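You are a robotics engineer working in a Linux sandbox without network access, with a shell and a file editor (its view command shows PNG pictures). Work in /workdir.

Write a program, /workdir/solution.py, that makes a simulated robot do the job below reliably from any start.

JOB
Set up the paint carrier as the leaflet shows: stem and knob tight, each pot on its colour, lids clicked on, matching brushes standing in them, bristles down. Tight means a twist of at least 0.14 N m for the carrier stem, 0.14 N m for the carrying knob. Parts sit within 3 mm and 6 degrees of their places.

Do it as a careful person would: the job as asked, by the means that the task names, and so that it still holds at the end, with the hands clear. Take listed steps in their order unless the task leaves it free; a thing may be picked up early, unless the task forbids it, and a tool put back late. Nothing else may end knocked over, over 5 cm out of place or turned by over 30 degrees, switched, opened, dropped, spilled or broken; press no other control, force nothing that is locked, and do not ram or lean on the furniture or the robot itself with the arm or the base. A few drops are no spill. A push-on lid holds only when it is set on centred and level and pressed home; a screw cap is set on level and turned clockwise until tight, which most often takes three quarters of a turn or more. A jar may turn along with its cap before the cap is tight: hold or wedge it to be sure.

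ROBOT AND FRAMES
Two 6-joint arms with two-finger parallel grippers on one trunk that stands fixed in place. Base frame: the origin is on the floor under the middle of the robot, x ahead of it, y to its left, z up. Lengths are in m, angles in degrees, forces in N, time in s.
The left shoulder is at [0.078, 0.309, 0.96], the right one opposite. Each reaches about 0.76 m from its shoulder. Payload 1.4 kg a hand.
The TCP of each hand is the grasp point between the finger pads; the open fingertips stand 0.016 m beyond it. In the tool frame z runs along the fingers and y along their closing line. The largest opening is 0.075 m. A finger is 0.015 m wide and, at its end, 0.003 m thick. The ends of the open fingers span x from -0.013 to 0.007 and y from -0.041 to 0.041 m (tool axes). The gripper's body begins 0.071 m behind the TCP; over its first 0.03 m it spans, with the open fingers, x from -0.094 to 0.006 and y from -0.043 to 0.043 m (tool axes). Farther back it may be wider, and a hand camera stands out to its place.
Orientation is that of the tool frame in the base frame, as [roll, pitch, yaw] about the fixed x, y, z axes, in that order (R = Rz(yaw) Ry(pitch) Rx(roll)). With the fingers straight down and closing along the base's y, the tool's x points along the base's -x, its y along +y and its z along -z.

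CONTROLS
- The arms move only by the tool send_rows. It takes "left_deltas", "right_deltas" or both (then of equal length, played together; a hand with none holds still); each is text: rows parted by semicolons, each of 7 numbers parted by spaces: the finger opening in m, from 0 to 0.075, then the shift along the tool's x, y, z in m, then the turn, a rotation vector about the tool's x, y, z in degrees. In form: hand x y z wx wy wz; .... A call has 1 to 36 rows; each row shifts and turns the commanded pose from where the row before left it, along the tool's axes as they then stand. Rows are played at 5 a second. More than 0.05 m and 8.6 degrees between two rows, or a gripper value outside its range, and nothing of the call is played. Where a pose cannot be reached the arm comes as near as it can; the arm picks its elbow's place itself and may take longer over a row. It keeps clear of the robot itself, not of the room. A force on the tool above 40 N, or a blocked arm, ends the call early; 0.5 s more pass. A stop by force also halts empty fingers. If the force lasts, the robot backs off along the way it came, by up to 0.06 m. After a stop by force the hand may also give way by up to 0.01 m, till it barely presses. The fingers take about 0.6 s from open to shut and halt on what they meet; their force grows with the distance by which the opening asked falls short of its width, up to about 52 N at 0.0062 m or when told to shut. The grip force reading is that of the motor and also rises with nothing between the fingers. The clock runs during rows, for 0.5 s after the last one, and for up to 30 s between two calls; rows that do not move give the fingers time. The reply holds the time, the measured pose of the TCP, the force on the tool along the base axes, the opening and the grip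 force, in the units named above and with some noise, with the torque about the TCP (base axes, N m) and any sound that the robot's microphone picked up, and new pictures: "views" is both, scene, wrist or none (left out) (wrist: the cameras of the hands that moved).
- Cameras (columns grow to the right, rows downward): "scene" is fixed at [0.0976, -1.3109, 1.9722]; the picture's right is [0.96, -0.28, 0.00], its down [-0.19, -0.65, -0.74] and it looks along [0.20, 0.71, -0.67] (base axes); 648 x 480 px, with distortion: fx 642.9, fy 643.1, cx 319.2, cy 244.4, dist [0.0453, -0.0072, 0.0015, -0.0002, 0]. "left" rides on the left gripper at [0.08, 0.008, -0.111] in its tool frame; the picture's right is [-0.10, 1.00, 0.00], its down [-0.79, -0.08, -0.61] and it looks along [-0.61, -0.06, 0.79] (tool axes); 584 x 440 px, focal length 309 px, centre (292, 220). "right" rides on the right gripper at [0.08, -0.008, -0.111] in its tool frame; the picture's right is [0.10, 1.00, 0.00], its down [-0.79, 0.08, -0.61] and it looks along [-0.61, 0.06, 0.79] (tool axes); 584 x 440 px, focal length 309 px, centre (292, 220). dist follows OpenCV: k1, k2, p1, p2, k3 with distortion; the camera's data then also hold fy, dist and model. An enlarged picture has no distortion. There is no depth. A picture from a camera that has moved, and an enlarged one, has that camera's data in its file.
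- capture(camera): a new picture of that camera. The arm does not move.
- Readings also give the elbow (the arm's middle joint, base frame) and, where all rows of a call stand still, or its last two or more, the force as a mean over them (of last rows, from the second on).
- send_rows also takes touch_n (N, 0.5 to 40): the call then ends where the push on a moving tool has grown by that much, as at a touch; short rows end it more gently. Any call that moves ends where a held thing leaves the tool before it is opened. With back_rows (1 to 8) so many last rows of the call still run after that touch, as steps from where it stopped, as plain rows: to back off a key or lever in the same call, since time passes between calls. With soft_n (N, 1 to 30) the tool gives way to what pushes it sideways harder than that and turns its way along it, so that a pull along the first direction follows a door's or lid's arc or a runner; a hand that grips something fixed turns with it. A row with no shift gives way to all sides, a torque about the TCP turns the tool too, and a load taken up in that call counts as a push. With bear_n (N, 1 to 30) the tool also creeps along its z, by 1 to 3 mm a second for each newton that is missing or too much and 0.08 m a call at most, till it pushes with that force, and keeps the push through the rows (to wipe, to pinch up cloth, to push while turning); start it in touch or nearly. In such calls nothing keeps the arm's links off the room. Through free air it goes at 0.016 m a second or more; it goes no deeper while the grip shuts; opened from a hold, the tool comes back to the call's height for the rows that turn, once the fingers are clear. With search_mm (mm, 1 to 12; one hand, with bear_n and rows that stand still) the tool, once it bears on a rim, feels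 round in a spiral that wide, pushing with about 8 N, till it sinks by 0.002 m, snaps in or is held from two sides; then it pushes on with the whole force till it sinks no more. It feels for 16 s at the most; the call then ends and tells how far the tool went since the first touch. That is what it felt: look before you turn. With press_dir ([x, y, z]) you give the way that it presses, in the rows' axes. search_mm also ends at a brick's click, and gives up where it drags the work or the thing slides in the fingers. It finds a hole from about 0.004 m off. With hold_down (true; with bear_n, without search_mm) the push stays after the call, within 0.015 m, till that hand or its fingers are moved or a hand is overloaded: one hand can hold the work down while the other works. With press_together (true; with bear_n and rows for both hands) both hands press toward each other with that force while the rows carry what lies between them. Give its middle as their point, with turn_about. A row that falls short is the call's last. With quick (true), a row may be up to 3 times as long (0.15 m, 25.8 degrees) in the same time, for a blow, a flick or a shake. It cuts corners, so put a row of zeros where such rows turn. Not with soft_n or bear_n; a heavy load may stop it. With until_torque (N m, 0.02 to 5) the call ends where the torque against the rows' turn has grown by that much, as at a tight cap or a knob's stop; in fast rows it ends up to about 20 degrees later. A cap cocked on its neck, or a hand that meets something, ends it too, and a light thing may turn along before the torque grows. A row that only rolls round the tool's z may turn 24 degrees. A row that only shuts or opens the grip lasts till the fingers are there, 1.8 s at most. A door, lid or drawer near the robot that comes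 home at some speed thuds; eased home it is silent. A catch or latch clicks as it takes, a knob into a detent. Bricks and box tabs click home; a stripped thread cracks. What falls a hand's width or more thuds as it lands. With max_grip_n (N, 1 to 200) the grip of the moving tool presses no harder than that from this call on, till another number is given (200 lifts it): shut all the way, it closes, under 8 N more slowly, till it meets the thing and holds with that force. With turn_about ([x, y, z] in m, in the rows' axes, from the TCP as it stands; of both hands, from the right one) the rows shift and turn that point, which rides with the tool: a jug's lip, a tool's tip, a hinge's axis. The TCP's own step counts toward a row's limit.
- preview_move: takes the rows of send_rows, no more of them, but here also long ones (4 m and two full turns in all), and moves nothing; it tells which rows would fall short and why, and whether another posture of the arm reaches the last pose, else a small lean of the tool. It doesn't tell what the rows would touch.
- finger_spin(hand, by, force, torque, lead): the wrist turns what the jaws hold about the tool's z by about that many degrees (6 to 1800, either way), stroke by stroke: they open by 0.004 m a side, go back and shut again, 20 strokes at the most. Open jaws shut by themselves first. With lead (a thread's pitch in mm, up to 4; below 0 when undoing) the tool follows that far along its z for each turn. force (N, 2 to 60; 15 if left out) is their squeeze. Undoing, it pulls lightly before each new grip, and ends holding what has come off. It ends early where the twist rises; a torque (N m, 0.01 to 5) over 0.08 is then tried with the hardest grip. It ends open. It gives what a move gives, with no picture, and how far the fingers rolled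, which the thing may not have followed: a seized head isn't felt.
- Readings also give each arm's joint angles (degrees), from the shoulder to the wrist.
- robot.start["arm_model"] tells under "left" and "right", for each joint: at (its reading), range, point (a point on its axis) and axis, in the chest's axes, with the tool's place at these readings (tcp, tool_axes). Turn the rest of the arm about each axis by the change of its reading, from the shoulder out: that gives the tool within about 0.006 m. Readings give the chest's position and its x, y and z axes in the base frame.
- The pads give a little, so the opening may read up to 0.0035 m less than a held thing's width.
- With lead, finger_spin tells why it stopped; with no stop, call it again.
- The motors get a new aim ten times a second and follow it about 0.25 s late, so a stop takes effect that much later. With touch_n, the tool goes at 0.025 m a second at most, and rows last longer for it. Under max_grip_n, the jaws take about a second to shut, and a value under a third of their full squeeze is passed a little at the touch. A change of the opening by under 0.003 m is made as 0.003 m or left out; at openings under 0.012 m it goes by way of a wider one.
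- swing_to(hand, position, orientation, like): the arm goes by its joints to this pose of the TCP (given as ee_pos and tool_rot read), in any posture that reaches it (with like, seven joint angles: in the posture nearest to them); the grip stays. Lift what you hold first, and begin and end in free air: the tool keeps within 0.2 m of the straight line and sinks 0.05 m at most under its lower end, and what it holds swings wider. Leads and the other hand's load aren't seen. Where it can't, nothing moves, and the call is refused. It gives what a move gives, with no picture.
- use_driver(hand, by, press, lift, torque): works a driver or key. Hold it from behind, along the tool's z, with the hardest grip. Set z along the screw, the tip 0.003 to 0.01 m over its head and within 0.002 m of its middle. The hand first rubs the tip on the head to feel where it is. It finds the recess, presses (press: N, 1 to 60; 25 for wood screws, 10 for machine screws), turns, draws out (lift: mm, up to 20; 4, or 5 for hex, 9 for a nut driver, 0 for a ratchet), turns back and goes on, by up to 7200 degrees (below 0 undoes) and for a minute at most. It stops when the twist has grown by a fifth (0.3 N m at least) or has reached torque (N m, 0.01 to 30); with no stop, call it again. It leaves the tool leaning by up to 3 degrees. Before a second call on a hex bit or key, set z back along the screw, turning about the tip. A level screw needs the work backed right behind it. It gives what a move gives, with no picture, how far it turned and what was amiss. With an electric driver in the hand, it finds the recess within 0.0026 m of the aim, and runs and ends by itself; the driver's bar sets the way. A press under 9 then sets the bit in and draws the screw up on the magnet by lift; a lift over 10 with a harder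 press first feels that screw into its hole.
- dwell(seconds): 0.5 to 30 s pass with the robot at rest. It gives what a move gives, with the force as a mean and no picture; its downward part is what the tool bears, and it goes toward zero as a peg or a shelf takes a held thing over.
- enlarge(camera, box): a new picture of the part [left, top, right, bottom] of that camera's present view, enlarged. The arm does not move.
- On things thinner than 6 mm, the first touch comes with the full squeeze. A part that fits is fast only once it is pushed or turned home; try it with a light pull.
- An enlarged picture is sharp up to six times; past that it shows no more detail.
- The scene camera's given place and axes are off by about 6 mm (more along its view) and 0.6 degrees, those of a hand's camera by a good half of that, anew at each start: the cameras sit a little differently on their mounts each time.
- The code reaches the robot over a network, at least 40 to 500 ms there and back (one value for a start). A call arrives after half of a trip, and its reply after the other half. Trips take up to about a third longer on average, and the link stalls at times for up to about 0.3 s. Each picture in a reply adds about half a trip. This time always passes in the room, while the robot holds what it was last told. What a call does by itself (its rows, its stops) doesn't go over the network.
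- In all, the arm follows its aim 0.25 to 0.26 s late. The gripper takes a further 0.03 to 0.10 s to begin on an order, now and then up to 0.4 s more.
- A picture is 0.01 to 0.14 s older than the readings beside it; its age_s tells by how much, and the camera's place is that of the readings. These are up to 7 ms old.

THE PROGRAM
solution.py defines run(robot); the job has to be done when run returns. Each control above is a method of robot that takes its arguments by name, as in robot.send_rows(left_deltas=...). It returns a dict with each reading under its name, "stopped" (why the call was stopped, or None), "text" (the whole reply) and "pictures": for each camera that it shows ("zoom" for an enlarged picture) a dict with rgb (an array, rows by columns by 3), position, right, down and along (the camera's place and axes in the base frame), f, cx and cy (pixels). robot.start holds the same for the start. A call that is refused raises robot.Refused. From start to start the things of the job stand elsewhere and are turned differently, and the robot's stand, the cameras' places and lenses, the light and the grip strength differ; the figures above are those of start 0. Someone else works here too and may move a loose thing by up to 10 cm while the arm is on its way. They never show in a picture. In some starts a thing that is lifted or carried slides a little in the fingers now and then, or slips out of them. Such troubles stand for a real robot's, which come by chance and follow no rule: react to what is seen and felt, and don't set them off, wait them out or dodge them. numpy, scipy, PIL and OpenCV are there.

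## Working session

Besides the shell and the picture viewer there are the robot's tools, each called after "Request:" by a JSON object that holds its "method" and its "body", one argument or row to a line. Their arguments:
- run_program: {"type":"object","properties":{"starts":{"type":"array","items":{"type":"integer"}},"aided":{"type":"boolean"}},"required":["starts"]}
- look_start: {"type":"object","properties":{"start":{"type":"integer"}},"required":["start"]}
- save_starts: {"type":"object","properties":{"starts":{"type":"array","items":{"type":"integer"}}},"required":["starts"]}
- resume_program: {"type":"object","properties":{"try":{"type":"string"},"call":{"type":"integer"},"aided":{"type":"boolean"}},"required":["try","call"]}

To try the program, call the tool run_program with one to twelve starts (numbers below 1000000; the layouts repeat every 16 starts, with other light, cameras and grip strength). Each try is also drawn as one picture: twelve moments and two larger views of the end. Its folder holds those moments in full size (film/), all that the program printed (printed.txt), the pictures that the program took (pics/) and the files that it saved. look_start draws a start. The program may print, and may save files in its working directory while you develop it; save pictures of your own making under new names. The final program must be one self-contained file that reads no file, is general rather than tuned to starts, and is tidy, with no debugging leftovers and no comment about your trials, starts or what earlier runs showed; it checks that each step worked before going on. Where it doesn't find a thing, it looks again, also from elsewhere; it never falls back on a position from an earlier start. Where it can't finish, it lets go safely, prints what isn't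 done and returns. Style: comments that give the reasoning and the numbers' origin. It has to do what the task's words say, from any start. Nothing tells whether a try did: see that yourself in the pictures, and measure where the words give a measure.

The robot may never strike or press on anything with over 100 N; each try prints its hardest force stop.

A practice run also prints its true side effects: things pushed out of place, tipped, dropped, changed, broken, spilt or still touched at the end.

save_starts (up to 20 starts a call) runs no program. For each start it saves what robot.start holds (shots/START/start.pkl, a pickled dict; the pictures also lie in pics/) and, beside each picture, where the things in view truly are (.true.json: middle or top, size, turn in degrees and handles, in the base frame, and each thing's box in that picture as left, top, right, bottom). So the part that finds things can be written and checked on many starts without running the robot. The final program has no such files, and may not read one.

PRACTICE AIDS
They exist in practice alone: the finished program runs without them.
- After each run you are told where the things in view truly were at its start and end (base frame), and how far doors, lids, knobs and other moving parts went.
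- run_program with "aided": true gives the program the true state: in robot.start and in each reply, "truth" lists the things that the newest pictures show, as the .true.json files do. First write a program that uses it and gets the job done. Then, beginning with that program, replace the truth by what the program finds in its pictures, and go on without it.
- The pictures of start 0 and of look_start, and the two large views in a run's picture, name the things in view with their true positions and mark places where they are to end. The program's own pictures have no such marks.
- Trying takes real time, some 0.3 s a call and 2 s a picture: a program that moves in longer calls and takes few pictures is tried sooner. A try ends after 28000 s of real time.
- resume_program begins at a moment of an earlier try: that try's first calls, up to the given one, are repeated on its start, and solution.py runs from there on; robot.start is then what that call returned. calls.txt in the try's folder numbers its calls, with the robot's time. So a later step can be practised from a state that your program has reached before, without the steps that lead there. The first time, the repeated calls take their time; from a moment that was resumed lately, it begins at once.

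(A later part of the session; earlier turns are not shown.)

```bash
cd /workdir; cat dev/src/60_survey.py; cat dev/build.sh; cat dev/full.py; cat dev/sub.py
```

```text
# ======================================================================================
# Finding things.
# ======================================================================================

# Spots whose views cover all of the table that the left arm can reach; the right arm's mirror them.
SWEEP = np.array([[0.42, 0.0, 0], [0.27, 0.0, 0], [0.27, 0.25, 0], [0.27, 0.5, 0], [0.42, 0.55, 0],
                  [0.44, 0.27, 0], [0.62, 0.45, 0], [0.64, 0.2, 0], [0.56, -0.04, 0]])
# The kit is laid out on both sides of the base; spots for the left side, from the base.
BESIDE_BASE = np.array([[-0.08, 0.22, 0], [-0.08, 0.40, 0], [0.05, 0.42, 0], [0.05, 0.22, 0],
                        [0.19, 0.24, 0], [0.20, 0.42, 0]])


def go_to_view(arm, spot, attempt=0):
    """Take the camera over a spot; each further attempt is from another side.  False if it cannot."""
    take_over(arm)
    poses = viewpoints(arm, spot)
    if len(poses):
        for pose in poses[spread_out(arm.joints_at(poses), attempt + 3)[attempt:]]:
            if route(arm, arm.joints_at(pose), arm.opening) is not None:
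                travel(arm, pose)
                return True
    return False


def look_at(arm, spot, attempt=0):
    return arm.look() if go_to_view(arm, spot, attempt) else []


def spread_out(joints, count):
    """Indices of postures that differ as much as they can, beginning with the first."""
    chosen = [0]
    while len(chosen) < count:
        chosen.append(int(np.argmax(cdist(joints, joints[chosen]).min(axis=1))))
    return chosen


def nearest_arm(world, spot):
    return min(world.arms, key=lambda arm: length((spot - shoulder(arm.sign))[:2]))


def calibrate(arm):
    """Look at the base with very different wrist postures, which sorts out the joints' errors."""
    base = arm.world.base
    spots = list(SWEEP * [1, arm.sign, 1]) if base.pose is None else [place_of(base.pose)]
    if not any(base in look_at(arm, spot, attempt) for attempt in range(3) for spot in spots):
        raise Setback(f"the {arm.side} camera does not find the carrier's base")
    spot = base.middle(base.pose)
    poses = viewpoints(arm, spot)
    # The leaflet stands behind the base and is not mapped yet.
    poses = poses[place_of(poses)[:, 0] < spot[0] + 0.02]
    waiting = list(poses[spread_out(arm.joints_at(poses), 7)[1:]]) if len(poses) else []
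    while waiting:
        waiting.sort(key=lambda pose: -length(arm.joints_at(pose) - arm.read))
        travel(arm, waiting.pop())
        arm.look()


def leaflet_views(arm):
    """Three pictures across the base, from places 0.08 m apart and clear of the shoulder."""
    views, centre = [], place_of(arm.world.base.pose)
    for aside, height in ((0.14, 0.22), (0.20, 0.27), (0.26, 0.22)):
        spot = np.array([max(centre[0] - 0.04, 0.36), centre[1] + aside * arm.sign, height])
        pose = tool_pose(spot, heading(centre + [0.3, 0, 0] - spot), 50 * DEG)
        if joint_room(arm.joints_at(pose)) > JOINT_SPARE and route(arm, arm.joints_at(pose), 0) is not None:
            travel(arm, pose)
            arm.look()
            views.append((arm.latest[0], arm.camera()))
    return views


def survey(world):
    """Calibrate both arms, then map the leaflet, the parts, the trays and the brush rests."""
    views = []
    for arm in world.arms:
        calibrate(arm)
        views += leaflet_views(arm)
    points = printed_points(views)
    behind = points - place_of(world.base.pose)
    leaflet = sheet_through(points[(behind[:, 0] > 0.05) & (length(behind) < 0.6) & (points[:, 2] > 0.012)])
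    world.fixtures[1:] = [leaflet] if leaflet else []

    world.sought.update(world.parts)
    for arm in reversed(world.arms):
        for spot in place_of(world.base.pose) + BESIDE_BASE * [1, arm.sign, 1]:
            if go_to_view(arm, spot):
                arm.look()
                world.ground.add(arm.latest[0], arm.camera(), world.solids() + world.fixtures)
    for attempt, arm, spot in itertools.product(range(2), world.arms, SWEEP):
        if any(part.state == "lost" for part in world.parts):
            look_at(arm, spot * [1, arm.sign, 1], attempt)
    found = [part for part in world.parts if part.state == "loose"]
    world.ground.finish(np.vstack([part.skin(part.pose) for part in found]))
    for part in found:
        world.ground_part(part)
    for brush in world.brushes:
        if brush in found and brush.middle(brush.pose)[2] > TRAY_FLOOR + brush.radius + 0.003:
            along = shift(place_of(brush.pose) * [1, 1, 0]) @ turn("z", heading(brush.pose[:3, 2]))
            world.fixtures += [Box(along @ shift([station, 0, 0]), REST_SIZE) for station in REST_STATIONS]
    world.surveyed = True
cd /workdir; cat dev/src/[0-9]*.py > dev/sol.py; grep -v "^ *trace(\|^def trace" dev/sol.py > dev/final.py; python3 -m py_compile dev/final.py
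import sys; sys.path.insert(0,'/workdir/dev')
from devlib import *
run=wrap_run(sol.run)
def sub(p,*pairs):
    import glob
    p=glob.glob('/workdir/dev/src/'+p+'*')[0]; s=open(p).read()
    for a,b in zip(pairs[::2],pairs[1::2]):
        assert a in s,(p,a); s=s.replace(a,b)
    open(p,'w').write(s)
```

```bash
cd /workdir; cat dev/src/20_vision.py
```

```text
# ======================================================================================
# The kit.  Every part is a solid of revolution; its frame sits at the middle of its
# foot (a brush: at the tip of the bristles) with z along the axis.  Sizes are in mm and
# come from outlines fitted to enlarged pictures of the parts.
# ======================================================================================

# Colour classes.  The paints are in the order of the wells, anticlockwise from above.
RED, YELLOW, GREEN, BLUE, PURPLE, ORANGE, WOOD, WHITE, TRAY, OTHER, GREY = range(11)
# Which classes pass for which colour.  Metal, or white in the shade, may be any grey.
PASSES = np.eye(11, dtype=bool)
PASSES[GREY, [WHITE, TRAY, OTHER]] = True
PAINTS = (RED, YELLOW, GREEN, BLUE, PURPLE)
PAINT_NAMES = dict(zip(PAINTS, ("red", "yellow", "green", "blue", "purple")))

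# Convex bodies as rings (radius, height).
PROFILES = {
    "base": [(102.3, 0), (104, 1.7), (104, 27), (103, 28)],
    "stem": [(12.5, 0), (14, 1.5), (14, 83), (13, 84)],
    "knob": [(11, 0), (14.5, 0.9), (17.4, 3.5), (19.4, 7.5), (20, 12), (20, 20), (19.3, 24),
             (17.1, 27.5), (13.8, 29.9), (10, 30.6)],
    "pot": [(23.6, 0), (24, 0.4), (24, 52.8), (23.3, 54)],
    "lid": [(27.3, 0), (27.3, 15.2), (26.5, 16)],
    "brush": [(3, 0), (4.5, 4), (5, 10), (5.3, 33.5), (5.4, 100), (4.8, 132), (3.4, 135), (0.5, 136)],
}
PROFILES = {kind: np.array(rings, float) * MM for kind, rings in PROFILES.items()}
BASE_TOP, WELL_FLOOR, WELL_CIRCLE = 0.028, 0.012, 0.068
WELL_MOUTH = (0.0247, 0.0270)
WELL_SPOT = (0.0169, 0.0122)
POT_MOUTH = (0.0225, 0.054)
LID_HOLE = (0.0063, 0.0105)
STUD = (0.004, 0.014)
UNDERSIDE_RINGS = {"stem": [0.0047], "knob": [0.0047], "pot": [0.0228], "lid": [0.0271, 0.025, 0.0078, 0.0063]}
FERRULE = (0.016, 0.035)
LID_SEAT, POT_FLOOR = 0.041, 0.004
TRAY_FLOOR, TRAY_RIM = 0.004, 0.013
LEAFLET_SIZE = (0.425, 0.31, 0.08)      # an A3 sheet and the prop behind it
REST_STATIONS, REST_SIZE = (0.038, 0.108), (0.008, 0.022, 0.040)


def well_centre(paint):
    angle = paint * 2 * np.pi / len(PAINTS)
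    return WELL_CIRCLE * np.array([np.cos(angle), np.sin(angle), 0.0])


class Part:
    """One part of the kit and what is believed about it."""

    def __init__(self, kind, colour):
        self.kind, self.colour = kind, colour
        self.radius, self.height = PROFILES[kind].max(axis=0)
        self.well = colour if colour in PAINTS else None
        self.state = "lost"     # lost, loose, held or fitted
        self.pose = None        # loose: in the world; held: in the hand's camera; fitted: in the base
        self.misses = 0         # pictures in a row that should have shown it and did not
        self.fast = False       # screwed tight, clicked on, or in a seat that needs neither
        self.searches = 0       # how often it had to be looked for
        self.tried = []         # the arms and grips that have been chosen for it

    def __str__(self):
        return f"{PAINT_NAMES[self.colour]} {self.kind}" if self.colour in PAINTS else self.kind

    def seat(self, well=None):
        """Where the leaflet has this part, in the base's frame."""
        if self.kind in ("stem", "knob"):
            return shift(UP * (BASE_TOP + (self.kind == "knob") * PROFILES["stem"][-1, 1]))
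        height = WELL_FLOOR + {"pot": 0.0, "lid": LID_SEAT, "brush": POT_FLOOR}[self.kind]
        return shift(well_centre(self.well if well is None else well) + height * UP)

    def solids(self, pose):
        out = [Cylinder(pose, self.radius, self.height)]
        if self.kind in ("base", "stem"):
            out.append(Cylinder(pose @ shift(UP * self.height), *STUD))
        return out

    def middle(self, pose):
        return place_of(pose) + pose[..., :3, 2] * self.height / 2

    def lowest(self, pose):
        return pose[2, 3] + np.min(PROFILES[self.kind] @ [-np.sin(tilt_of(pose)), pose[2, 2]])

    def skin(self, pose):
        """Points on the part's surface, about 0.012 m apart."""
        heights = np.linspace(0, self.height, 2 + int(self.height / 0.012))
        return apply(pose, np.vstack([circle(self.radius, z, 4 + int(self.radius / 0.0025)) for z in heights]))

    def balls(self, pose):
        points = self.skin(pose)
        return np.c_[points, np.zeros(len(points))]


class Cylinder:
    def __init__(self, pose, radius, height):
        self.into = inverse(pose @ shift(UP * height / 2))
        self.radius, self.half = radius, height / 2

    def distance(self, points):
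        p = apply(self.into, points)
        side, end = np.hypot(p[..., 0], p[..., 1]) - self.radius, np.abs(p[..., 2]) - self.half
        return np.hypot(np.maximum(side, 0), np.maximum(end, 0)) + np.minimum(np.maximum(side, end), 0)

    def hides(self, eye, points):
        """Which sight lines from the eye to the points pass through it (or within 1.5 mm)."""
        start = apply(self.into, eye[None])[0]
        way = apply(self.into, points) - start + 1e-9
        square = way[:, 0] ** 2 + way[:, 1] ** 2
        nearest = -(way[:, :2] @ start[:2]) / square
        chord = nearest ** 2 - (start[:2] @ start[:2] - (self.radius + 0.0015) ** 2) / square
        half_chord = np.sqrt(np.maximum(chord, 0))
        ends = (np.array([[-self.half], [self.half]]) - start[2]) / way[:, 2]
        enter = np.maximum(np.maximum(nearest - half_chord, ends.min(axis=0)), 0)
        leave = np.minimum(np.minimum(nearest + half_chord, ends.max(axis=0)), 0.997)
        return enter < leave


class Box:
    def __init__(self, pose, size):
        self.into, self.half = inverse(pose), np.asarray(size) / 2

    def distance(self, points):
        out = np.abs(apply(self.into, points)) - self.half
        return length(np.maximum(out, 0)) + np.minimum(out.max(axis=-1), 0)

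    def hides(self, eye, points):
        start = apply(self.into, eye[None])[0]
        way = apply(self.into, points) - start + 1e-9
        ends = np.array([(-self.half - start) / way, (self.half - start) / way])
        return np.maximum(ends.min(axis=0).max(axis=1), 0) < np.minimum(ends.max(axis=0).min(axis=1), 1)


class Balls:
    def __init__(self, centres, radii):
        self.centres, self.radii = centres, radii

    def distance(self, points):
        gaps = cdist(points.reshape(-1, 3), self.centres) - self.radii
        return gaps.min(axis=1).reshape(points.shape[:-1])

    def hides(self, eye, points):
        ways, centres = points - eye, self.centres - eye
        share = np.clip(ways @ centres.T / np.sum(ways ** 2, axis=1)[:, None], 0, 1)
        return np.any(length(share[..., None] * ways[:, None] - centres) < self.radii, axis=1)


# ======================================================================================
# Vision.  A part is measured by laying its predicted outline on the edges in a picture.
# ======================================================================================

def colour_cast(rgb):
    """The table's colour in a whole hand-camera picture, scaled to a green of 1.

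    The gripper's body fills the lower edge and is neutral grey, which takes out the
    camera's cast well enough to tell the bright neutral pixels from the pale blue trays."""
    body = np.median(rgb[385:430, 150:400].reshape(-1, 3), axis=0) + 1.0
    small = cv2.resize(rgb, None, fx=0.25, fy=0.25, interpolation=cv2.INTER_AREA).reshape(-1, 3)
    ratio = small / body
    neutral = (ratio.max(axis=1) > 1.6) & (np.ptp(ratio, axis=1) < 0.14 * ratio.max(axis=1))
    white = np.median(small[neutral], axis=0) if neutral.mean() > 0.03 else body * [1.02, 1, 0.95]
    return white / white[1]


def classify(rgb):
    """Colour class of each pixel of a balanced picture (the table at 0.7).  The limits lie
    in the gaps between the kit's clusters of hue and saturation."""
    hue, saturation, value = cv2.split(cv2.cvtColor(rgb, cv2.COLOR_RGB2HSV))
    label = np.full(hue.shape, OTHER, np.uint8)
    label[(saturation < 0.15) & (value > 0.33)] = WHITE
    for colour, low, high, least, darkest in (
            (TRAY, 185, 226, 0.15, 0.25), (WOOD, 18, 50, 0.17, 0.2), (RED, -20, 10, 0.35, 0.08),
            (ORANGE, 10, 23, 0.45, 0.2), (ORANGE, 10, 30, 0.63, 0.2), (YELLOW, 41, 65, 0.42, 0.2),
            (YELLOW, 33, 65, 0.65, 0.08), (GREEN, 95, 165, 0.3, 0.06), (BLUE, 216, 244, 0.46, 0.08),
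            (BLUE, 224, 244, 0.25, 0.2), (PURPLE, 250, 300, 0.3, 0.08)):
        label[((hue - low) % 360 < high - low) & (saturation > least) & (value > darkest)] = colour
    return label


class Picture:
    """A hand camera's picture, balanced and classified, with the hand masked out."""

    def __init__(self, shot, white, tool_in_camera, opening):
        self.f = shot["f"]
        self.centre = np.array([shot["cx"], shot["cy"]]) - 0.5
        self.rgb = cv2.GaussianBlur((shot["rgb"] * (0.7 / white)).astype(np.float32), (0, 0), 0.8)
        self.label = classify(self.rgb)
        blocks = [apply(tool_in_camera, block) for block in hand_blocks(opening)]
        self.above_palm, self.free = self.outside(blocks[:1]), self.outside(blocks)

    def outside(self, blocks):
        """Mask of the pixels that miss these convex blocks, by 1.5 mm at the fingertips."""
        mask = np.ones(self.label.shape, np.uint8)
        for block in blocks:
            cv2.fillConvexPoly(mask, cv2.convexHull(self.project(block).astype(np.int32)), 0)
        rim = 2 * int(round(self.f / 100)) + 1
        return cv2.erode(mask, np.ones((rim, rim), np.uint8), borderValue=0)

    def grey(self):
        return np.clip(230 * self.rgb.mean(axis=2), 0, 255).astype(np.uint8)

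    def project(self, points):
        """Pixels of points given in the camera's frame."""
        return self.centre + self.f * points[..., :2] / np.maximum(points[..., 2:], 0.005)

    def rays(self, pixels):
        slopes = (np.asarray(pixels, float) - self.centre) / self.f
        return np.concatenate([slopes, np.ones(slopes.shape[:-1] + (1,))], axis=-1)

    @staticmethod
    def at(image, pixels):
        columns = np.clip(np.rint(pixels[..., 0]), 0, image.shape[1] - 1).astype(int)
        return image[np.clip(np.rint(pixels[..., 1]), 0, image.shape[0] - 1).astype(int), columns]


class Outline:
    """The contours of a rigid group of parts, as points that a picture can be asked about.

    members: (part, its pose in the group's frame).  in_the_way: solids in the camera's frame.
    The camera looks in between the fingers, so these hide nothing of a part that they hold."""

    def __init__(self, members, in_the_way, held=False):
        self.members, self.in_the_way, self.held = members, in_the_way, held

    @staticmethod
    def silhouette(rings, pose, colour, spacing):
        """Points on the silhouette of a convex body, spacing (an angle) apart."""
        cloud = apply(pose, np.vstack([circle(radius, height, 72) for radius, height in rings]))
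        facing = aligned(np.eye(4), unit(cloud.mean(axis=0)))[:3, :3]
        seen = cloud @ facing
        flat = seen[:, :2] / np.maximum(seen[:, 2:], 0.005)
        hull = cv2.convexHull((1000 * flat).astype(np.float32), returnPoints=False)[:, 0]
        loop = cloud[np.r_[hull, hull[0]]]
        along = np.r_[0, np.cumsum(length(np.diff(unit(loop), axis=0)))]
        stations = np.linspace(0, along[-1], int(np.clip(along[-1] / spacing, 16, 200)), endpoint=False)
        points, ahead = (np.column_stack([np.interp(s, along, column) for column in loop.T])
                         for s in (stations, stations + 1e-4))
        outward = np.cross(ahead - points, points)
        outward *= np.sign(outward @ -cloud.mean(axis=0))[:, None]
        return points, outward, np.full(len(points), colour)

    @staticmethod
    def rim(size, pose, colour, colour_inside, spacing, mouth=None):
        """Points on a circular edge that faces the camera, as far as they show through mouth."""
        eye = place_of(inverse(pose))
        count = int(np.clip(2 * np.pi * size[0] / length(eye) / spacing, 10, 90))
        points = circle(*size, count)
        shown = np.full(count, eye[2] - size[1] > 0.15 * length(eye))
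        if mouth is not None:
            passing = points + (eye - points) * (mouth[1] - size[1]) / (eye[2] - size[1])
            shown &= length(passing[:, :2]) < mouth[0] - 0.002
        tangents = np.cross(UP, points[shown]) @ pose[:3, :3].T
        points = apply(pose, points[shown])
        outward = np.cross(points, tangents) * (1 if colour_inside else -1)
        return points, outward, np.full(len(points), colour)

    def curves(self, part, pose, spacing):
        points, outward, colour = self.silhouette(PROFILES[part.kind], pose, part.colour, spacing)
        if part.kind == "brush":
            # The bristles have the colour of wood; the shiny ferrule has none of its own.
            section = np.searchsorted(FERRULE, apply(inverse(pose), points)[:, 2])
            colour[section == 0] = WOOD
            points, outward, colour = points[section != 1], outward[section != 1], colour[section != 1]
        yield points, outward, colour
        if part.kind == "base":
            filled = {other.well for other, _ in self.members}
            for paint in set(PAINTS) - filled:
                well = pose @ shift(well_centre(paint))
                yield self.rim(WELL_MOUTH, well, WOOD, False, spacing)
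                yield self.rim(WELL_SPOT, well, paint, True, spacing, WELL_MOUTH)
        elif part.kind == "pot":
            yield self.rim(POT_MOUTH, pose, part.colour, True, spacing)
        elif part.kind == "lid":
            yield self.rim(LID_HOLE, pose, WHITE, False, spacing, (0.018, part.height))

    def points(self, picture, pose):
        """Visible contour points (camera frame), their normals in the picture, the colour on
        their inner side, and the share of the contour that is visible."""
        placed = [(part, pose @ local) for part, local in self.members]
        solids = [(part, solid) for part, at in placed for solid in part.solids(at)]
        shown = picture.above_palm if self.held else picture.free
        found, total = [], 0
        for part, at in placed:
            points, outward, colour = map(np.concatenate, zip(*self.curves(part, at, 4.0 / picture.f)))
            total += len(points)
            keep = np.flatnonzero((points[:, 2] > 0.02) & (picture.at(shown, picture.project(points)) > 0))
            for solid in self.in_the_way + [solid for owner, solid in solids if owner is not part]:
                keep = keep[~solid.hides(np.zeros(3), points[keep])]
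            found.append((points[keep], outward[keep], colour[keep]))
        points, outward, colour = map(np.concatenate, zip(*found))
        return points, unit(outward[:, :2]), colour, len(points) / total

    def slide(self, picture, pose, spread):
        """Rough fit: slides the outline over the picture to where the colours agree best.
        spread is the covariance of the pose.  Gives the agreement (0 to 1) and the new pose."""
        points, normal, colour, _ = self.points(picture, pose)
        if len(points) < 8:
            return 0.0, pose
        every = 1 + len(points) // 160
        points, normal, colour = points[::every], normal[::every], colour[::every]
        moves = pixel_motion(picture, np.tile(points.mean(axis=0), (2, 1)), np.eye(2), pose)
        doubt = moves @ spread @ moves.T + 0.5 * np.eye(2)
        reach = np.clip(3 * np.sqrt(np.diag(doubt)), 3, 110)
        step = max(1.0, reach.max() / 18)
        axes = [step * np.arange(-(r // step), r // step + 1) for r in reach]
        offsets = np.stack(np.meshgrid(*axes), axis=-1).reshape(-1, 2)
        pixels = picture.project(points) + offsets[:, None]
        sides = np.array([pixels + way * (1.5 + step / 2) * normal for way in (-1, 1)])
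        inner, outer = PASSES[colour, picture.at(picture.label, sides)]
        # In front of its own colour, a part shows only by its brightness.
        contrast = np.ptp(picture.at(picture.rgb[..., 1], sides), axis=0)
        agreement = np.mean(inner * np.where(outer, np.clip(8 * contrast, 0.3, 0.6), 1.0), axis=1)
        best = np.argmax(agreement - 0.003 * np.sum(offsets @ inverse(doubt) * offsets, axis=1))
        return agreement[best], nudge(pose, spread @ moves.T @ np.linalg.solve(doubt, offsets[best]))

    def fit(self, pictures, guess, spread):
        """The match of the outline to the edges of all pictures, or None."""
        _, pose = self.slide(pictures[0], guess, spread)
        if length(place_of(pose) - place_of(guess)) > 0.004:
            _, pose = self.slide(pictures[0], pose, spread / 9)
        return self.refine(pictures, pose, guess, spread, (6.0, 4.0, 2.5, 2.0))

    def refine(self, pictures, pose, guess, spread, reaches):
        """Fine fit in rounds, each of which seeks the edges within so many pixels."""
        stiffness = inverse(spread)
        for reach in reaches:
            rows, gaps, scale, total = [], [], [], 0
            for picture in pictures:
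                points, normal, colour, _ = self.points(picture, pose)
                if len(points):
                    zoom = np.sqrt(picture.f / pictures[0].f)
                    gap, valid = self.edges(picture, picture.project(points), normal, colour, reach, zoom)
                    rows.append(pixel_motion(picture, points, normal, pose)[valid])
                    gaps.append(gap[valid])
                    scale.append(np.full(valid.sum(), zoom * reach / 3.5))
                    total += len(points)
            if sum(map(len, gaps)) < 8:
                return None
            rows, gaps, scale = map(np.concatenate, (rows, gaps, scale))
            twist, pull = np.zeros(6), stiffness @ difference(guess, pose)
            for softness in (3, 1.5, 1, 1):
                # Cauchy weights; an edge point is good to about 0.6 px, neighbours not independent.
                weight = 1 / (1 + ((gaps - rows @ twist) / (softness * scale)) ** 2) / 0.6 ** 2
                information = (rows.T * weight) @ rows
                twist = np.linalg.solve(information + stiffness, (rows.T * weight) @ gaps + pull)
            pose, left = nudge(pose, twist), gaps - rows @ twist
        return Match(pose, information, (rows.T * weight) @ left, np.sum(np.abs(left) < 2 * scale) / total, total)

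    def edges(self, picture, pixels, normal, colour, reach, zoom):
        """Distance along each normal to the nearest clear edge with the right colour inside.
        An enlarged picture is probed in steps that are zoom times as long."""
        offsets = 0.5 * np.arange(-int(2 * reach) - 6, int(2 * reach) + 7)
        probes = (pixels[:, None] + zoom * normal[:, None] * offsets[:, None]).astype(np.float32)
        rgb = cv2.remap(picture.rgb, probes[..., 0], probes[..., 1], cv2.INTER_CUBIC,
                        borderMode=cv2.BORDER_REPLICATE)
        contrast = length(np.gradient(rgb, 0.5, axis=1))
        label = picture.at(picture.label, probes)
        # A held part mirrors the dark hand.
        own = PASSES[colour[:, None], label] | self.held & (label == OTHER)
        before, here, after = contrast[:, 5:-7], contrast[:, 6:-6], contrast[:, 7:-5]
        score = np.sqrt(np.minimum(here, 0.15)) * np.exp(-0.5 * (offsets[6:-6] / reach) ** 2)
        score *= (here >= before) & (here > after) & (here > 0.015 * zoom) & (own[:, :-12] | own[:, 2:-10])
        score *= np.where(label[:, 11:-1] == colour[:, None], 0.45, 1.0)
        index = np.arange(len(pixels)), score.argmax(axis=1)
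        bend = np.minimum(before[index] - 2 * here[index] + after[index], -1e-9)
        gap = offsets[6 + index[1]] + 0.25 * np.clip((before[index] - after[index]) / bend, -1, 1)
        return zoom * gap, score[index] > 0


class StrayOutline(Outline):
    """The outline of a part that may lie anyhow, with the marks that tell its two ends apart."""

    def curves(self, part, pose, spacing):
        curves = list(super().curves(part, pose, spacing))
        curves += [self.rim((radius, 0.0), pose @ turn("x", np.pi), part.colour, False, spacing)
                   for radius in UNDERSIDE_RINGS.get(part.kind, ())]
        if part.kind == "stem":
            stud = self.silhouette([(STUD[0], part.height), (STUD[0], part.height + STUD[1])], pose, GREY, spacing)
            shown = ~part.solids(pose)[0].hides(np.zeros(3), stud[0])
            curves.append([column[shown] for column in stud])
        return [(points, outward, np.where(colour == WHITE, GREY, colour)) for points, outward, colour in curves]


class Match:
    """A fitted pose (camera frame), what the edges alone say about a twist of it (information
    and gradient), the share of the outline's points that lie on an edge, and their count."""

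    def __init__(self, pose, information, gradient, support, count):
        self.pose, self.information, self.gradient = pose, information, gradient
        self.support, self.count = support, count

    def shared_errors(self, part, focal):
        """Covariance of the errors that all edge points have in common.  Sheen (0.1 mm) and blur
        (0.2 px) change the seeming size, and so the depth; the round knob hardly shows its tilt."""
        sight = part.middle(self.pose)
        depth = sight * (0.002 + (0.1 * MM + 0.2 * length(sight) / focal) / max(part.radius, 0.025))
        tilt = {"base": 0.2, "knob": 4.0}.get(part.kind, 0.7) * DEG
        to_foot = lever(place_of(self.pose) - sight)
        return to_foot @ block_diag(np.eye(3) * tilt ** 2,
                                    np.eye(3) * (0.0012 * length(sight)) ** 2 + np.outer(depth, depth)) @ to_foot.T


def best_of(matches):
    return max(filter(None, matches), key=lambda match: match.support, default=None)


def pixel_motion(picture, points, directions, pose):
    """How far each point's pixel moves along its direction for a twist of the pose."""
    slope = np.c_[directions, -np.sum(directions * points[:, :2], axis=1) / points[:, 2]]
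    slope *= picture.f / points[:, 2:]
    return np.c_[np.cross(points - place_of(pose), slope), slope]
```

```bash
cd /workdir; cat dev/src/40_arm.py dev/src/80_skills.py
```

```text
# ======================================================================================
# One arm: its readings, its true pose as the filter has it, its moves and its pictures.
# ======================================================================================

MOST_ROWS = 36
# Paces as (shift, turn) a row; the control allows 0.05 m and 8.6 degrees.
BRISK, STEADY, SLOW = (0.03, 6.5 * DEG), (0.01, 5 * DEG), (0.003, 3 * DEG)
SOFTEST, STIFFEST = 1000.0, 5000.0      # N/m: how the push grows as the command goes on past a touch
# Radians per N m.  The wrist joints give about 0.1; less is taken, so as never to overdo it.
WRIST_GIVE = np.array([0, 0, 0, 0.07, 0.07, 0.07])


class Setback(Exception):
    """A step did not work out; the message says what was seen or felt."""


class Stopped(Setback):
    """The robot ended a move early; the message has its reason."""


class Arm:
    def __init__(self, robot, side, world):
        self.robot, self.side, self.sign, self.world = robot, side, SIDES[side], world
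        self.holding, self.latest, self.heard = None, None, ""
        self.load_doubt = 0.0           # how far the held part may have slid since it was last seen
        self.casts = []
        self.slack = np.zeros(6)        # side of the gear play that each joint rests on, -1 to 1
        self.take_readings(robot.start)
        self.aim = self.read            # the commanded joint angles
        self.grip = WIDE_OPEN           # the commanded opening
        shot = robot.start["pictures"][side]
        self.focal = shot["f"]
        self.nominal_mount = inverse(forward(self.sign, self.read)) @ camera_pose(shot)

    def take_readings(self, reply):
        pose = shift(reply[self.side + "_ee_pos"])
        pose[:3, :3] = Rotation.from_euler("xyz", reply[self.side + "_tool_rot"], degrees=True).as_matrix()
        self.read = joints_for(self.sign, pose)
        self.weight = weight_torques(self.sign, self.read)
        self.opening = reply[self.side + "_opening"]
        self.force = np.array(reply.get(self.side + "_mean force", reply[self.side + "_contact_force"]))
        self.torque = np.array(reply[self.side + "_torque"])

    # ---- from readings to the truth; errors may be a stack of the filter's unknowns -------

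    def joint_errors(self, errors):
        out = errors[..., ZERO] + errors[..., PLAY] * (PLAY_BY_WEIGHT * np.tanh(self.weight / 0.1)
                                                       - PLAY_BY_TRAVEL * self.slack)
        out[..., 1:5] += errors[..., SAG] * self.weight[1:5]
        return out

    def foot(self, errors):
        """Carries the base frame of this arm's readings into the world."""
        at = shoulder(self.sign)
        return nudge(shift(at - USUAL_TABLE_HEIGHT * UP), errors[..., FOOT]) @ shift(-at)

    def pose_at(self, joints, errors=None):
        """The tool's true pose when the joints read like this."""
        errors = self.world.errors[self.side] if errors is None else errors
        pose = self.foot(errors) @ forward(self.sign, joints + self.joint_errors(errors))
        return pose @ nudge(np.eye(4), errors[..., LEFTOVER])

    def joints_at(self, pose):
        """What the joints read when the tool truly is at this pose."""
        errors = self.world.errors[self.side]
        own = inverse(self.foot(errors)) @ pose @ inverse(nudge(np.eye(4), errors[LEFTOVER]))
        return joints_for(self.sign, own) - self.joint_errors(errors)

    def tool(self):
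        return self.pose_at(self.read)

    def mount(self, errors=None):
        errors = self.world.errors[self.side] if errors is None else errors
        return nudge(self.nominal_mount, errors[..., MOUNT])

    def camera(self, errors=None):
        return self.pose_at(self.read, errors) @ self.mount(errors)

    def load_pose(self):
        return self.camera() @ self.holding.pose

    def hold(self):
        """The tool's pose in the frame of the part that it holds."""
        return inverse(self.mount() @ self.holding.pose)

    def links(self, joints):
        centres, radii = link_balls(self.sign, joints)
        return apply(self.foot(self.world.errors[self.side]), centres), radii

    def body(self, frame=np.eye(4)):
        """The whole arm as a rough solid, for the other arm to keep away from."""
        centres, radii = self.links(self.read)
        hand = apply(self.tool(), np.array([[-0.01, 0, -0.02], [-0.045, 0, -0.09], [0.05, 0, -0.12]]))
        return Balls(apply(inverse(frame), np.r_[centres, hand]), np.r_[radii, 0.06, 0.08, 0.06] + 0.01)

    # ---- moves -----------------------------------------------------------------------

    def play(self, path=(), rest=0, **options):
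        """Command these joint angles, one a row, then rest for some rows.  Gives the reply."""
        path = [self.aim, *path]
        path += path[-1:] * rest
        for first in range(0, len(path) - 1, MOST_ROWS):
            reply = self.send(np.array(path[first:first + MOST_ROWS + 1]), options)
            if reply["stopped"]:
                break
        return reply

    def send(self, path, options):
        poses = forward(self.sign, path)
        steps = difference(inverse(poses[:-1]) @ poses[1:], np.eye(4))
        rows = "; ".join(" ".join(f"{value:.6f}" for value in (self.grip, *step[3:], *step[:3] / DEG))
                         for step in steps)
        before = self.read
        try:
            reply = self.robot.send_rows(**{self.side + "_deltas": rows}, **options)
        except self.robot.Refused as refusal:
            raise Setback(f"a move was refused: {refusal}") from None
        self.heard += str(reply.get("heard", ""))
        for arm in self.world.arms:
            arm.take_readings(reply)
        for step in np.diff(path, axis=0) + (self.read - before - path[-1] + path[0]) / len(steps):
            self.slack = np.clip(self.slack + step / PLAY_BY_TRAVEL.max(), -1, 1)
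        self.aim = path[-1]
        fell_short = any("out of reach" in key for key in reply)
        if fell_short or reply["stopped"]:
            self.aim = self.read
        elif "bear_n" in options:
            # The robot has crept down by itself; the push tells how deep the command now lies.
            sunk = poses[-1, 2, 3] - forward(self.sign, self.read)[2, 3] + 2 * self.force[2] / (SOFTEST + STIFFEST)
            self.aim = joints_for(self.sign, raised(poses[-1], -sunk))
        if reply["stopped"]:
            raise Stopped(reply["stopped"])
        if fell_short and np.ptp(path, axis=0).any():
            raise Setback(f"the {self.side} arm could not reach a pose")
        return reply

    def follow(self, path, pace, rest=0, **options):
        """Command a dense path of joint angles at a pace, with a gentle start and end."""
        steps = difference(forward(self.sign, path[1:]), forward(self.sign, path[:-1]))
        effort = np.max([length(steps[:, 3:]) / pace[0], length(steps[:, :3]) / pace[1],
                         np.abs(np.diff(path, axis=0)).max(axis=1) / (1.5 * pace[1])], axis=0)
        along = np.r_[0, np.cumsum(effort + 1e-9)]
        count = np.arange(int(np.ceil(min(along[-1] + 2, 3 * along[-1]))))
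        stations = np.cumsum(np.minimum(np.minimum(count, count[::-1]) + 1, 3))
        stations = stations * along[-1] / stations[-1]
        rows = np.column_stack([np.interp(stations, along, column) for column in path.T])
        return self.play(rows, rest, **options)

    def glide(self, goal, pace=STEADY, rest=0, **options):
        """Take the command to a pose on a straight line."""
        start = self.pose_at(self.aim)
        path = self.joints_at(nudge(start, np.linspace(0, 1, 12)[:, None] * difference(goal, start)))
        if joint_room(path).min() < min(joint_room(self.aim), 0) - 0.1 * DEG:
            raise Setback(f"a straight move lies outside the {self.side} arm's range")
        return self.follow(path, pace, rest, **options)

    def correct(self, goal, pace=STEADY, rest=0, **options):
        """Move the command by what the tool still lacks to a pose, which takes out the trailing."""
        return self.glide(nudge(self.pose_at(self.aim), difference(goal, self.tool())), pace, rest, **options)

    def settle(self, goal, within):
        """Correct till the tool, or the foot of its load, is this near to its goal sideways, and twice
        that in height.  The soft joints overshoot a small step, so each is 0.6 of what is lacking."""
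        for _ in range(6):
            lack = difference(goal, self.tool())
            gap = lack[3:] if self.holding is None else place_of(goal @ inverse(self.hold()) - self.load_pose())
            if max(length(gap[:2]), abs(gap[2]) / 2) < within and length(lack[:3]) < 1 * DEG:
                break
            if length(lack[3:]) > 0.005 or length(lack[:3]) > 3 * DEG:
                self.correct(goal, rest=1)
            else:
                self.play([self.joints_at(nudge(self.pose_at(self.aim), 0.6 * lack))], rest=2)

    def set_fingers(self, opening, **options):
        self.grip = float(np.clip(opening, 0, WIDE_OPEN))
        self.play(rest=1, **options)

    # ---- pictures --------------------------------------------------------------------

    def still_shot(self):
        """At rest, a picture's camera place is within 2 mm of the last readings."""
        shot = self.robot.capture(camera=self.side)["pictures"][self.side]
        if length(shot["position"] - place_of(forward(self.sign, self.read) @ self.nominal_mount)) > 0.003:
            self.play(rest=4)
            shot = self.robot.capture(camera=self.side)["pictures"][self.side]
        return shot

    def pictures(self, close_up=None):
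        """A picture, and an enlarged one of the part of it that shows the points close_up."""
        shots = [self.still_shot()]
        # A camera keeps its cast, and its first pictures, of the base, show much bare table.
        if len(self.casts) < 12:
            self.casts.append(colour_cast(shots[0]["rgb"]))
        white = np.median(self.casts, axis=0) * np.percentile(shots[0]["rgb"][..., 1], 75)
        settings = white, inverse(self.mount()), self.opening
        whole = Picture(shots[0], *settings)
        if close_up is not None:
            pixels = whole.project(apply(inverse(self.camera()), close_up))
            size = np.array(whole.label.shape[::-1])
            low, high = np.clip([pixels.min(axis=0) - 14, pixels.max(axis=0) + 14], 0, size).astype(int)
            if 0.05 < ((high - low) / size).min() and ((high - low) / size).max() < 0.7:
                reply = self.robot.enlarge(camera=self.side, box=[*low.tolist(), *high.tolist()])
                return [whole, Picture(reply["pictures"]["zoom"], *settings)]
        return [whole]

    def look(self, close_up=None):
        """Take pictures and learn from them.  Gives the parts that they confirm."""
        self.latest = self.pictures(close_up)
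        return self.world.observe(self, self.latest)


def camera_pose(shot):
    pose = shift(shot["position"])
    pose[:3, :3] = Rotation.from_matrix(np.c_[shot["right"], shot["down"], shot["along"]]).as_matrix()
    return pose


# ======================================================================================
# Handling one part.
# ======================================================================================

HOVER = 0.02    # the hand stops this far short of a goal for a last look


def downward(arm):
    return (arm.tool()[:3, :3].T @ -UP).round(4).tolist()


def close_in(arm, part, goal):
    """Bring the open fingers round a part, which may be moved meanwhile.  goal() gives the
    tool's pose for the place where the part is believed to be."""
    world = arm.world
    landmark = world.base if part.state == "fitted" else part
    take_over(arm)
    for _ in range(3):
        tool, expected = goal(), world.pose_of(part)
        # The fingertips reach up to 0.018 m below the TCP.
        clear = part.skin(expected)[:, 2].max() + 0.018 + HOVER - tool[2, 3]
        rungs = ladder(arm, arm.joints_at(tool))[:1 + round(clear / 0.01)]
        travel(arm, arm.pose_at(rungs[-1]), opening_for(part))
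        seen = arm.look(part.skin(expected) if part is landmark else None)
        # A finger may hide the part from here; then its surroundings have to do.
        if landmark not in seen and (landmark.misses or not seen):
            landmark.misses += 1
            raise Setback(f"the {landmark} is not seen where it was")
        if length(part.skin(world.pose_of(part)) - part.skin(expected)).max() < 0.008:
            break
    local = inverse(expected) @ tool
    arm.correct(raised(world.pose_of(part) @ local, 0.004))
    if landmark not in arm.look() and landmark.misses and not beside_rim(world, part, expected):
        raise Setback(f"the {part} is not seen between the fingers")
    if length(place_of(world.pose_of(part) @ local) - place_of(arm.tool())) > 0.015:
        raise Setback(f"the {part} is not between the fingers")
    arm.settle(world.pose_of(part) @ local, 0.001)


def squeeze(arm, part, force):
    """Shut the fingers and check that they meet the part.  The pads give by up to 0.0035 m."""
    arm.set_fingers(0, max_grip_n=force)
    if not -0.0045 < arm.opening - 2 * part.radius < 0.003:
        raise Setback(f"the fingers shut to {arm.opening:.4f} m, which is not the {part}'s width")


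def picking_pose(arm, part, grip):
    """Beside a rim there is no room for a finger, so it comes down on the part's flank and rolls it off."""
    ground, tool = arm.world.ground, best_tool_pose(arm, part, part.pose, grip)
    if not beside_rim(arm.world, part, part.pose):
        return tool
    asides = np.outer([1, -1], tool[:3, 1]) * (HANDLING[part.kind].gap + FINGER[0, 2])
    return shift(asides[ground.even[ground.cell(place_of(tool) + 2 * asides)].argmax()]) @ tool


def pick_up(arm, part, grip):
    """Grip a loose part, lift it and see how it lies in the fingers."""
    arm.world.ground_part(part)
    close_in(arm, part, lambda: picking_pose(arm, part, grip))
    squeeze(arm, part, HANDLING[part.kind].squeeze)
    # The two flat pads centre the part and square it up.
    local = inverse(arm.tool()) @ part.pose
    local = aligned(local, unit(local[:3, 2] * [1, 0, 1]))
    local[1, 3] = 0.0
    arm.holding, part.state, part.pose = part, "held", inverse(arm.mount()) @ local
    arm.load_doubt = 1.5 * MM
    if part.kind == "brush" and length(offset_from(arm, arm.world.seat_of(part))[0]) < POT_MOUTH[0]:
        # Leaning in its pot, it would jam in the lid.
        arm.settle(over(arm, arm.world.seat_of(part), 0.004), 0.001)
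    rise(arm, HOVER)
    look_at_load(arm)
    trace("held", difference(arm.mount() @ part.pose, local) / np.repeat([DEG, MM], 3), arm.opening)


def look_at_load(arm):
    """Look, and make sure that the part is still in the hand.  Gives the parts seen."""
    for _ in range(2):
        seen = arm.look(arm.holding.skin(arm.load_pose()))
        if arm.holding in seen:
            return seen
    raise Setback(f"the {arm.holding} is not seen in the fingers")


def over(arm, seat, height):
    """The nearest tool pose that holds the part in line with the seat, this high over it."""
    load = aligned(arm.load_pose(), seat[:3, 2])
    load[:3, 3] = place_of(seat) + height * UP
    return load @ arm.hold()


def offset_from(arm, seat):
    """How the held part's foot lies from the seat, and the angle between their axes."""
    relative = inverse(seat) @ arm.load_pose()
    return seat[:3, :3] @ place_of(relative), tilt_of(relative)


def carry_over(arm):
    """Bring the held part over its seat, following the base if that has been moved."""
    world, part = arm.world, arm.holding
    for _ in range(4):
        take_over(arm)
        tool = best_tool_pose(arm, part, world.seat_of(part), arm.hold(), at_seat=True)
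        travel(arm, raised(tool, HANDLING[part.kind].entry + HOVER))
        if world.base not in look_at_load(arm):
            search(world, world.base)
        elif length(offset_from(arm, world.seat_of(part))[0][:2]) < 0.015:
            return
    raise Setback(f"the {part} does not get over its place")


def line_up(arm, aside):
    """Bring the held part just over the mouth of its seat, or this far beside that.  Part and base
    are measured in the same picture, so the arm's and the camera's errors drop out."""
    world, part = arm.world, arm.holding
    # A mouth leaves about 0.5 mm round its part, and its chamfer 1 mm more.
    for tolerance in np.array([0.9, 1.0, 1.2, 1.5, 2.0]) * MM:
        arm.settle(over(arm, shift(aside) @ world.seat_of(part), HANDLING[part.kind].entry + 0.006), 0.7 * MM)
        seen = look_at_load(arm)
        offset, tilt = offset_from(arm, shift(aside) @ world.seat_of(part))
        trace("line_up", offset / MM, "%.1f" % (tilt / DEG))
        if world.base not in seen or length(offset[:2]) > 0.015:
            carry_over(arm)
        elif length(offset[:2]) < tolerance and tilt < 2 * DEG * tolerance / MM:
            return shift(aside) @ world.seat_of(part)
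    raise Setback(f"the {part} does not come to rest over its place")


def lower(arm, seat, mouth, floor):
    """Take the held part down through a mouth to a floor (heights over the seat).  True, and no
    farther, once it bears on something: the push has grown by twice what the joints' friction feigns.
    Round the mouth the steps are short, since a hard push on the rim swivels a part in the fingers."""
    free = arm.force[2]
    for _ in range(12):
        offset = offset_from(arm, seat)[0]
        if offset[2] < floor + 0.5 * MM:
            break
        step = -UP * (0.0025 if offset[2] > mouth - 0.005 else max(offset[2] - floor, 0.0015))
        if offset[2] > mouth:
            step[:2] = -0.6 * offset[:2]
        arm.glide(shift(step) @ arm.pose_at(arm.aim), SLOW, rest=2)
        trace("lower", offset_from(arm, seat)[0] / MM, arm.force, free)
        if arm.force[2] - free > 4:
            arm.load_doubt = 1 * MM
            return True
    return False


def let_go(arm):
    part, pose = arm.holding, arm.load_pose()
    arm.set_fingers(opening_for(part))
    arm.holding = None
    arm.world.put(part, pose, level_spread(0.004, 0.002, 5 * DEG, 2 * DEG))


def set_in(arm):
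    """Put the held part into its seat and let go of it.  Where it lands on the rim, it is lifted
    and tried a little to one side: the wrist is too soft to drag it along."""
    world, part = arm.world, arm.holding
    handling = HANDLING[part.kind]
    carry_over(arm)
    # A slanted push slides down the chamfer on the wrist's side and jams on the other.
    bias = 0.002 * slant(shift(-place_of(arm.load_pose())) @ arm.tool()) * (part.kind != "brush")
    # The picture is least sure of depth, so the first tries are along the line of sight.
    sight = turn("z", heading(place_of(arm.camera() - arm.load_pose())))
    ring = apply(sight, circle(0.0016, 0, 6))[[0, 3, 1, 5, 2, 4]]
    for aside in bias + np.vstack([np.zeros(3), ring, 2 * ring[:2]]):
        seat, arm.heard = line_up(arm, aside), ""
        lower(arm, seat, handling.entry, handling.rest)
        look_at_load(arm)
        (_, _, height), tilt = offset_from(arm, world.seat_of(part))
        trace("in", offset_from(arm, world.seat_of(part))[0] / MM, "%.1f" % (tilt / DEG))
        # Nothing squares a brush up once it is let go.
        if height < (handling.entry + handling.rest) / 2 and (part.kind != "brush" or tilt < 3.5 * DEG):
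            break
        arm.glide(raised(arm.pose_at(arm.aim), handling.entry + 0.009 - height), SLOW)
    else:
        raise Setback(f"the {part} stays {height:.4f} m over its seat")
    if part.kind == "lid":
        push(arm, 26)
    let_go(arm)
    part.state, part.pose = "fitted", raised(part.seat(), handling.rest)
    part.fast = handling.rest == 0 or part.kind == "lid" and "snap" in arm.heard
    arm.look()
    confirm(world, [part], arm)
    part.tried.clear()
    if part.kind == "pot" and part not in world.sought:
        # A well would take a fallen pot upside down, too.
        examine(world, part, part.middle(world.seat_of(part)))


def push(arm, force):
    """From a touch or nearly, press down step by step till a click or this force, and ease off.
    The wrist is wound up against the push as it grows, which keeps it upright."""
    start, free, depth = arm.pose_at(arm.aim), min(arm.force[2], 2.0), 0.0
    at, axes, tool = joint_axes(arm.sign, arm.read)
    wind_up = np.sum(axes * np.cross(place_of(tool) - at, -UP), axis=1) * WRIST_GIVE
    path = [arm.aim]
    while "snap" not in arm.heard and arm.force[2] - free < force and depth < 0.005 + force / SOFTEST:
        depth += np.clip((force + free - arm.force[2]) / STIFFEST, 0.001, 0.002)
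        path.append(arm.joints_at(raised(start, -depth)) + wind_up * max(arm.force[2] - free, 0))
        arm.follow(np.array(path[-2:]), STEADY, rest=2)
        trace("push", force, "%.1f" % (depth / MM), arm.force, (place_of(arm.tool() - start)) / MM, (arm.aim - arm.read)[3:] / DEG, arm.heard)
    arm.follow(np.array([arm.aim, arm.joints_at(raised(start, arm.tool()[2, 3] - start[2, 3]))]), STEADY)


def press_home(world, lid):
    """Press a lid that sits on its pot till it clicks, with both fingertips in its funnel."""
    # The lowest corner of a leaning fingertip is to lie on the lid's middle line, 2.5 mm under its rim.
    leans = np.arange(10, 51, 10) * DEG
    touches = tool_pose((lid.height - 0.0025) * UP, 0.0, leans) @ shift([-FINGER_BACK, 0, -FINGER[0, 0]])
    costs = np.array([Options(arm, lid, world.pose_of(lid), touches, True).cost for arm in world.arms])
    arm, touch = (things[i] for things, i in zip((world.arms, touches), np.unravel_index(costs.argmin(), costs.shape)))
    take_over(arm)
    local = inverse(world.pose_of(lid)) @ best_tool_pose(arm, lid, world.pose_of(lid), touch, at_seat=True)
    travel(arm, raised(world.pose_of(lid) @ local, HOVER), 0.032)
    if world.base not in arm.look():
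        raise Setback("the base is not seen under the hand")
    arm.settle(raised(world.pose_of(lid) @ local, 0.004), 0.001)
    arm.heard = ""
    arm.correct(world.pose_of(lid) @ local, SLOW)
    # A click takes up to about 25 N, and the robot stops a move at 40 N.
    push(arm, 32)
    lid.fast |= "snap" in arm.heard
    rise(arm, HOVER)
    arm.look()
    confirm(world, [lid], arm)
    if not lid.fast:
        world.put(lid, world.pose_of(lid), level_spread(0.002, 0.002, 0.0, 3 * DEG))
        raise Setback("a lid does not click, and has to be set on anew")


def place_nearby(arm):
    """A free place for the held part; a little over it, in case the fingertips stand past the part."""
    part, pose = arm.holding, arm.load_pose()
    places = raised(free_places(arm.world, part, pose), 0.005)
    costs = [Options(arm, part, place, arm.hold()[None]).cost[0] + 10 * length(place_of(place - pose))
             for place in places]
    if not np.isfinite(costs).any():
        raise Setback(f"there is no free place for the {part}")
    return places[np.argmin(costs)]


def put_down(arm, pose):
    part = arm.holding
    take_over(arm)
    travel(arm, raised(best_tool_pose(arm, part, pose, arm.hold()), HOVER))
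    # A load that is not seen has slid, and has to feel for the ground all the way.
    if part in arm.look(part.skin(arm.load_pose())):
        arm.settle(over(arm, pose, 0.006), 0.002)
    lower(arm, pose, -0.005, -0.011)
    let_go(arm)
    rise(arm, HOVER)
    # On its side, a part may roll or tip.
    if part not in arm.look() or tilt_of(pose) > 45 * DEG:
        arm.world.lose(part, part.pose)
```

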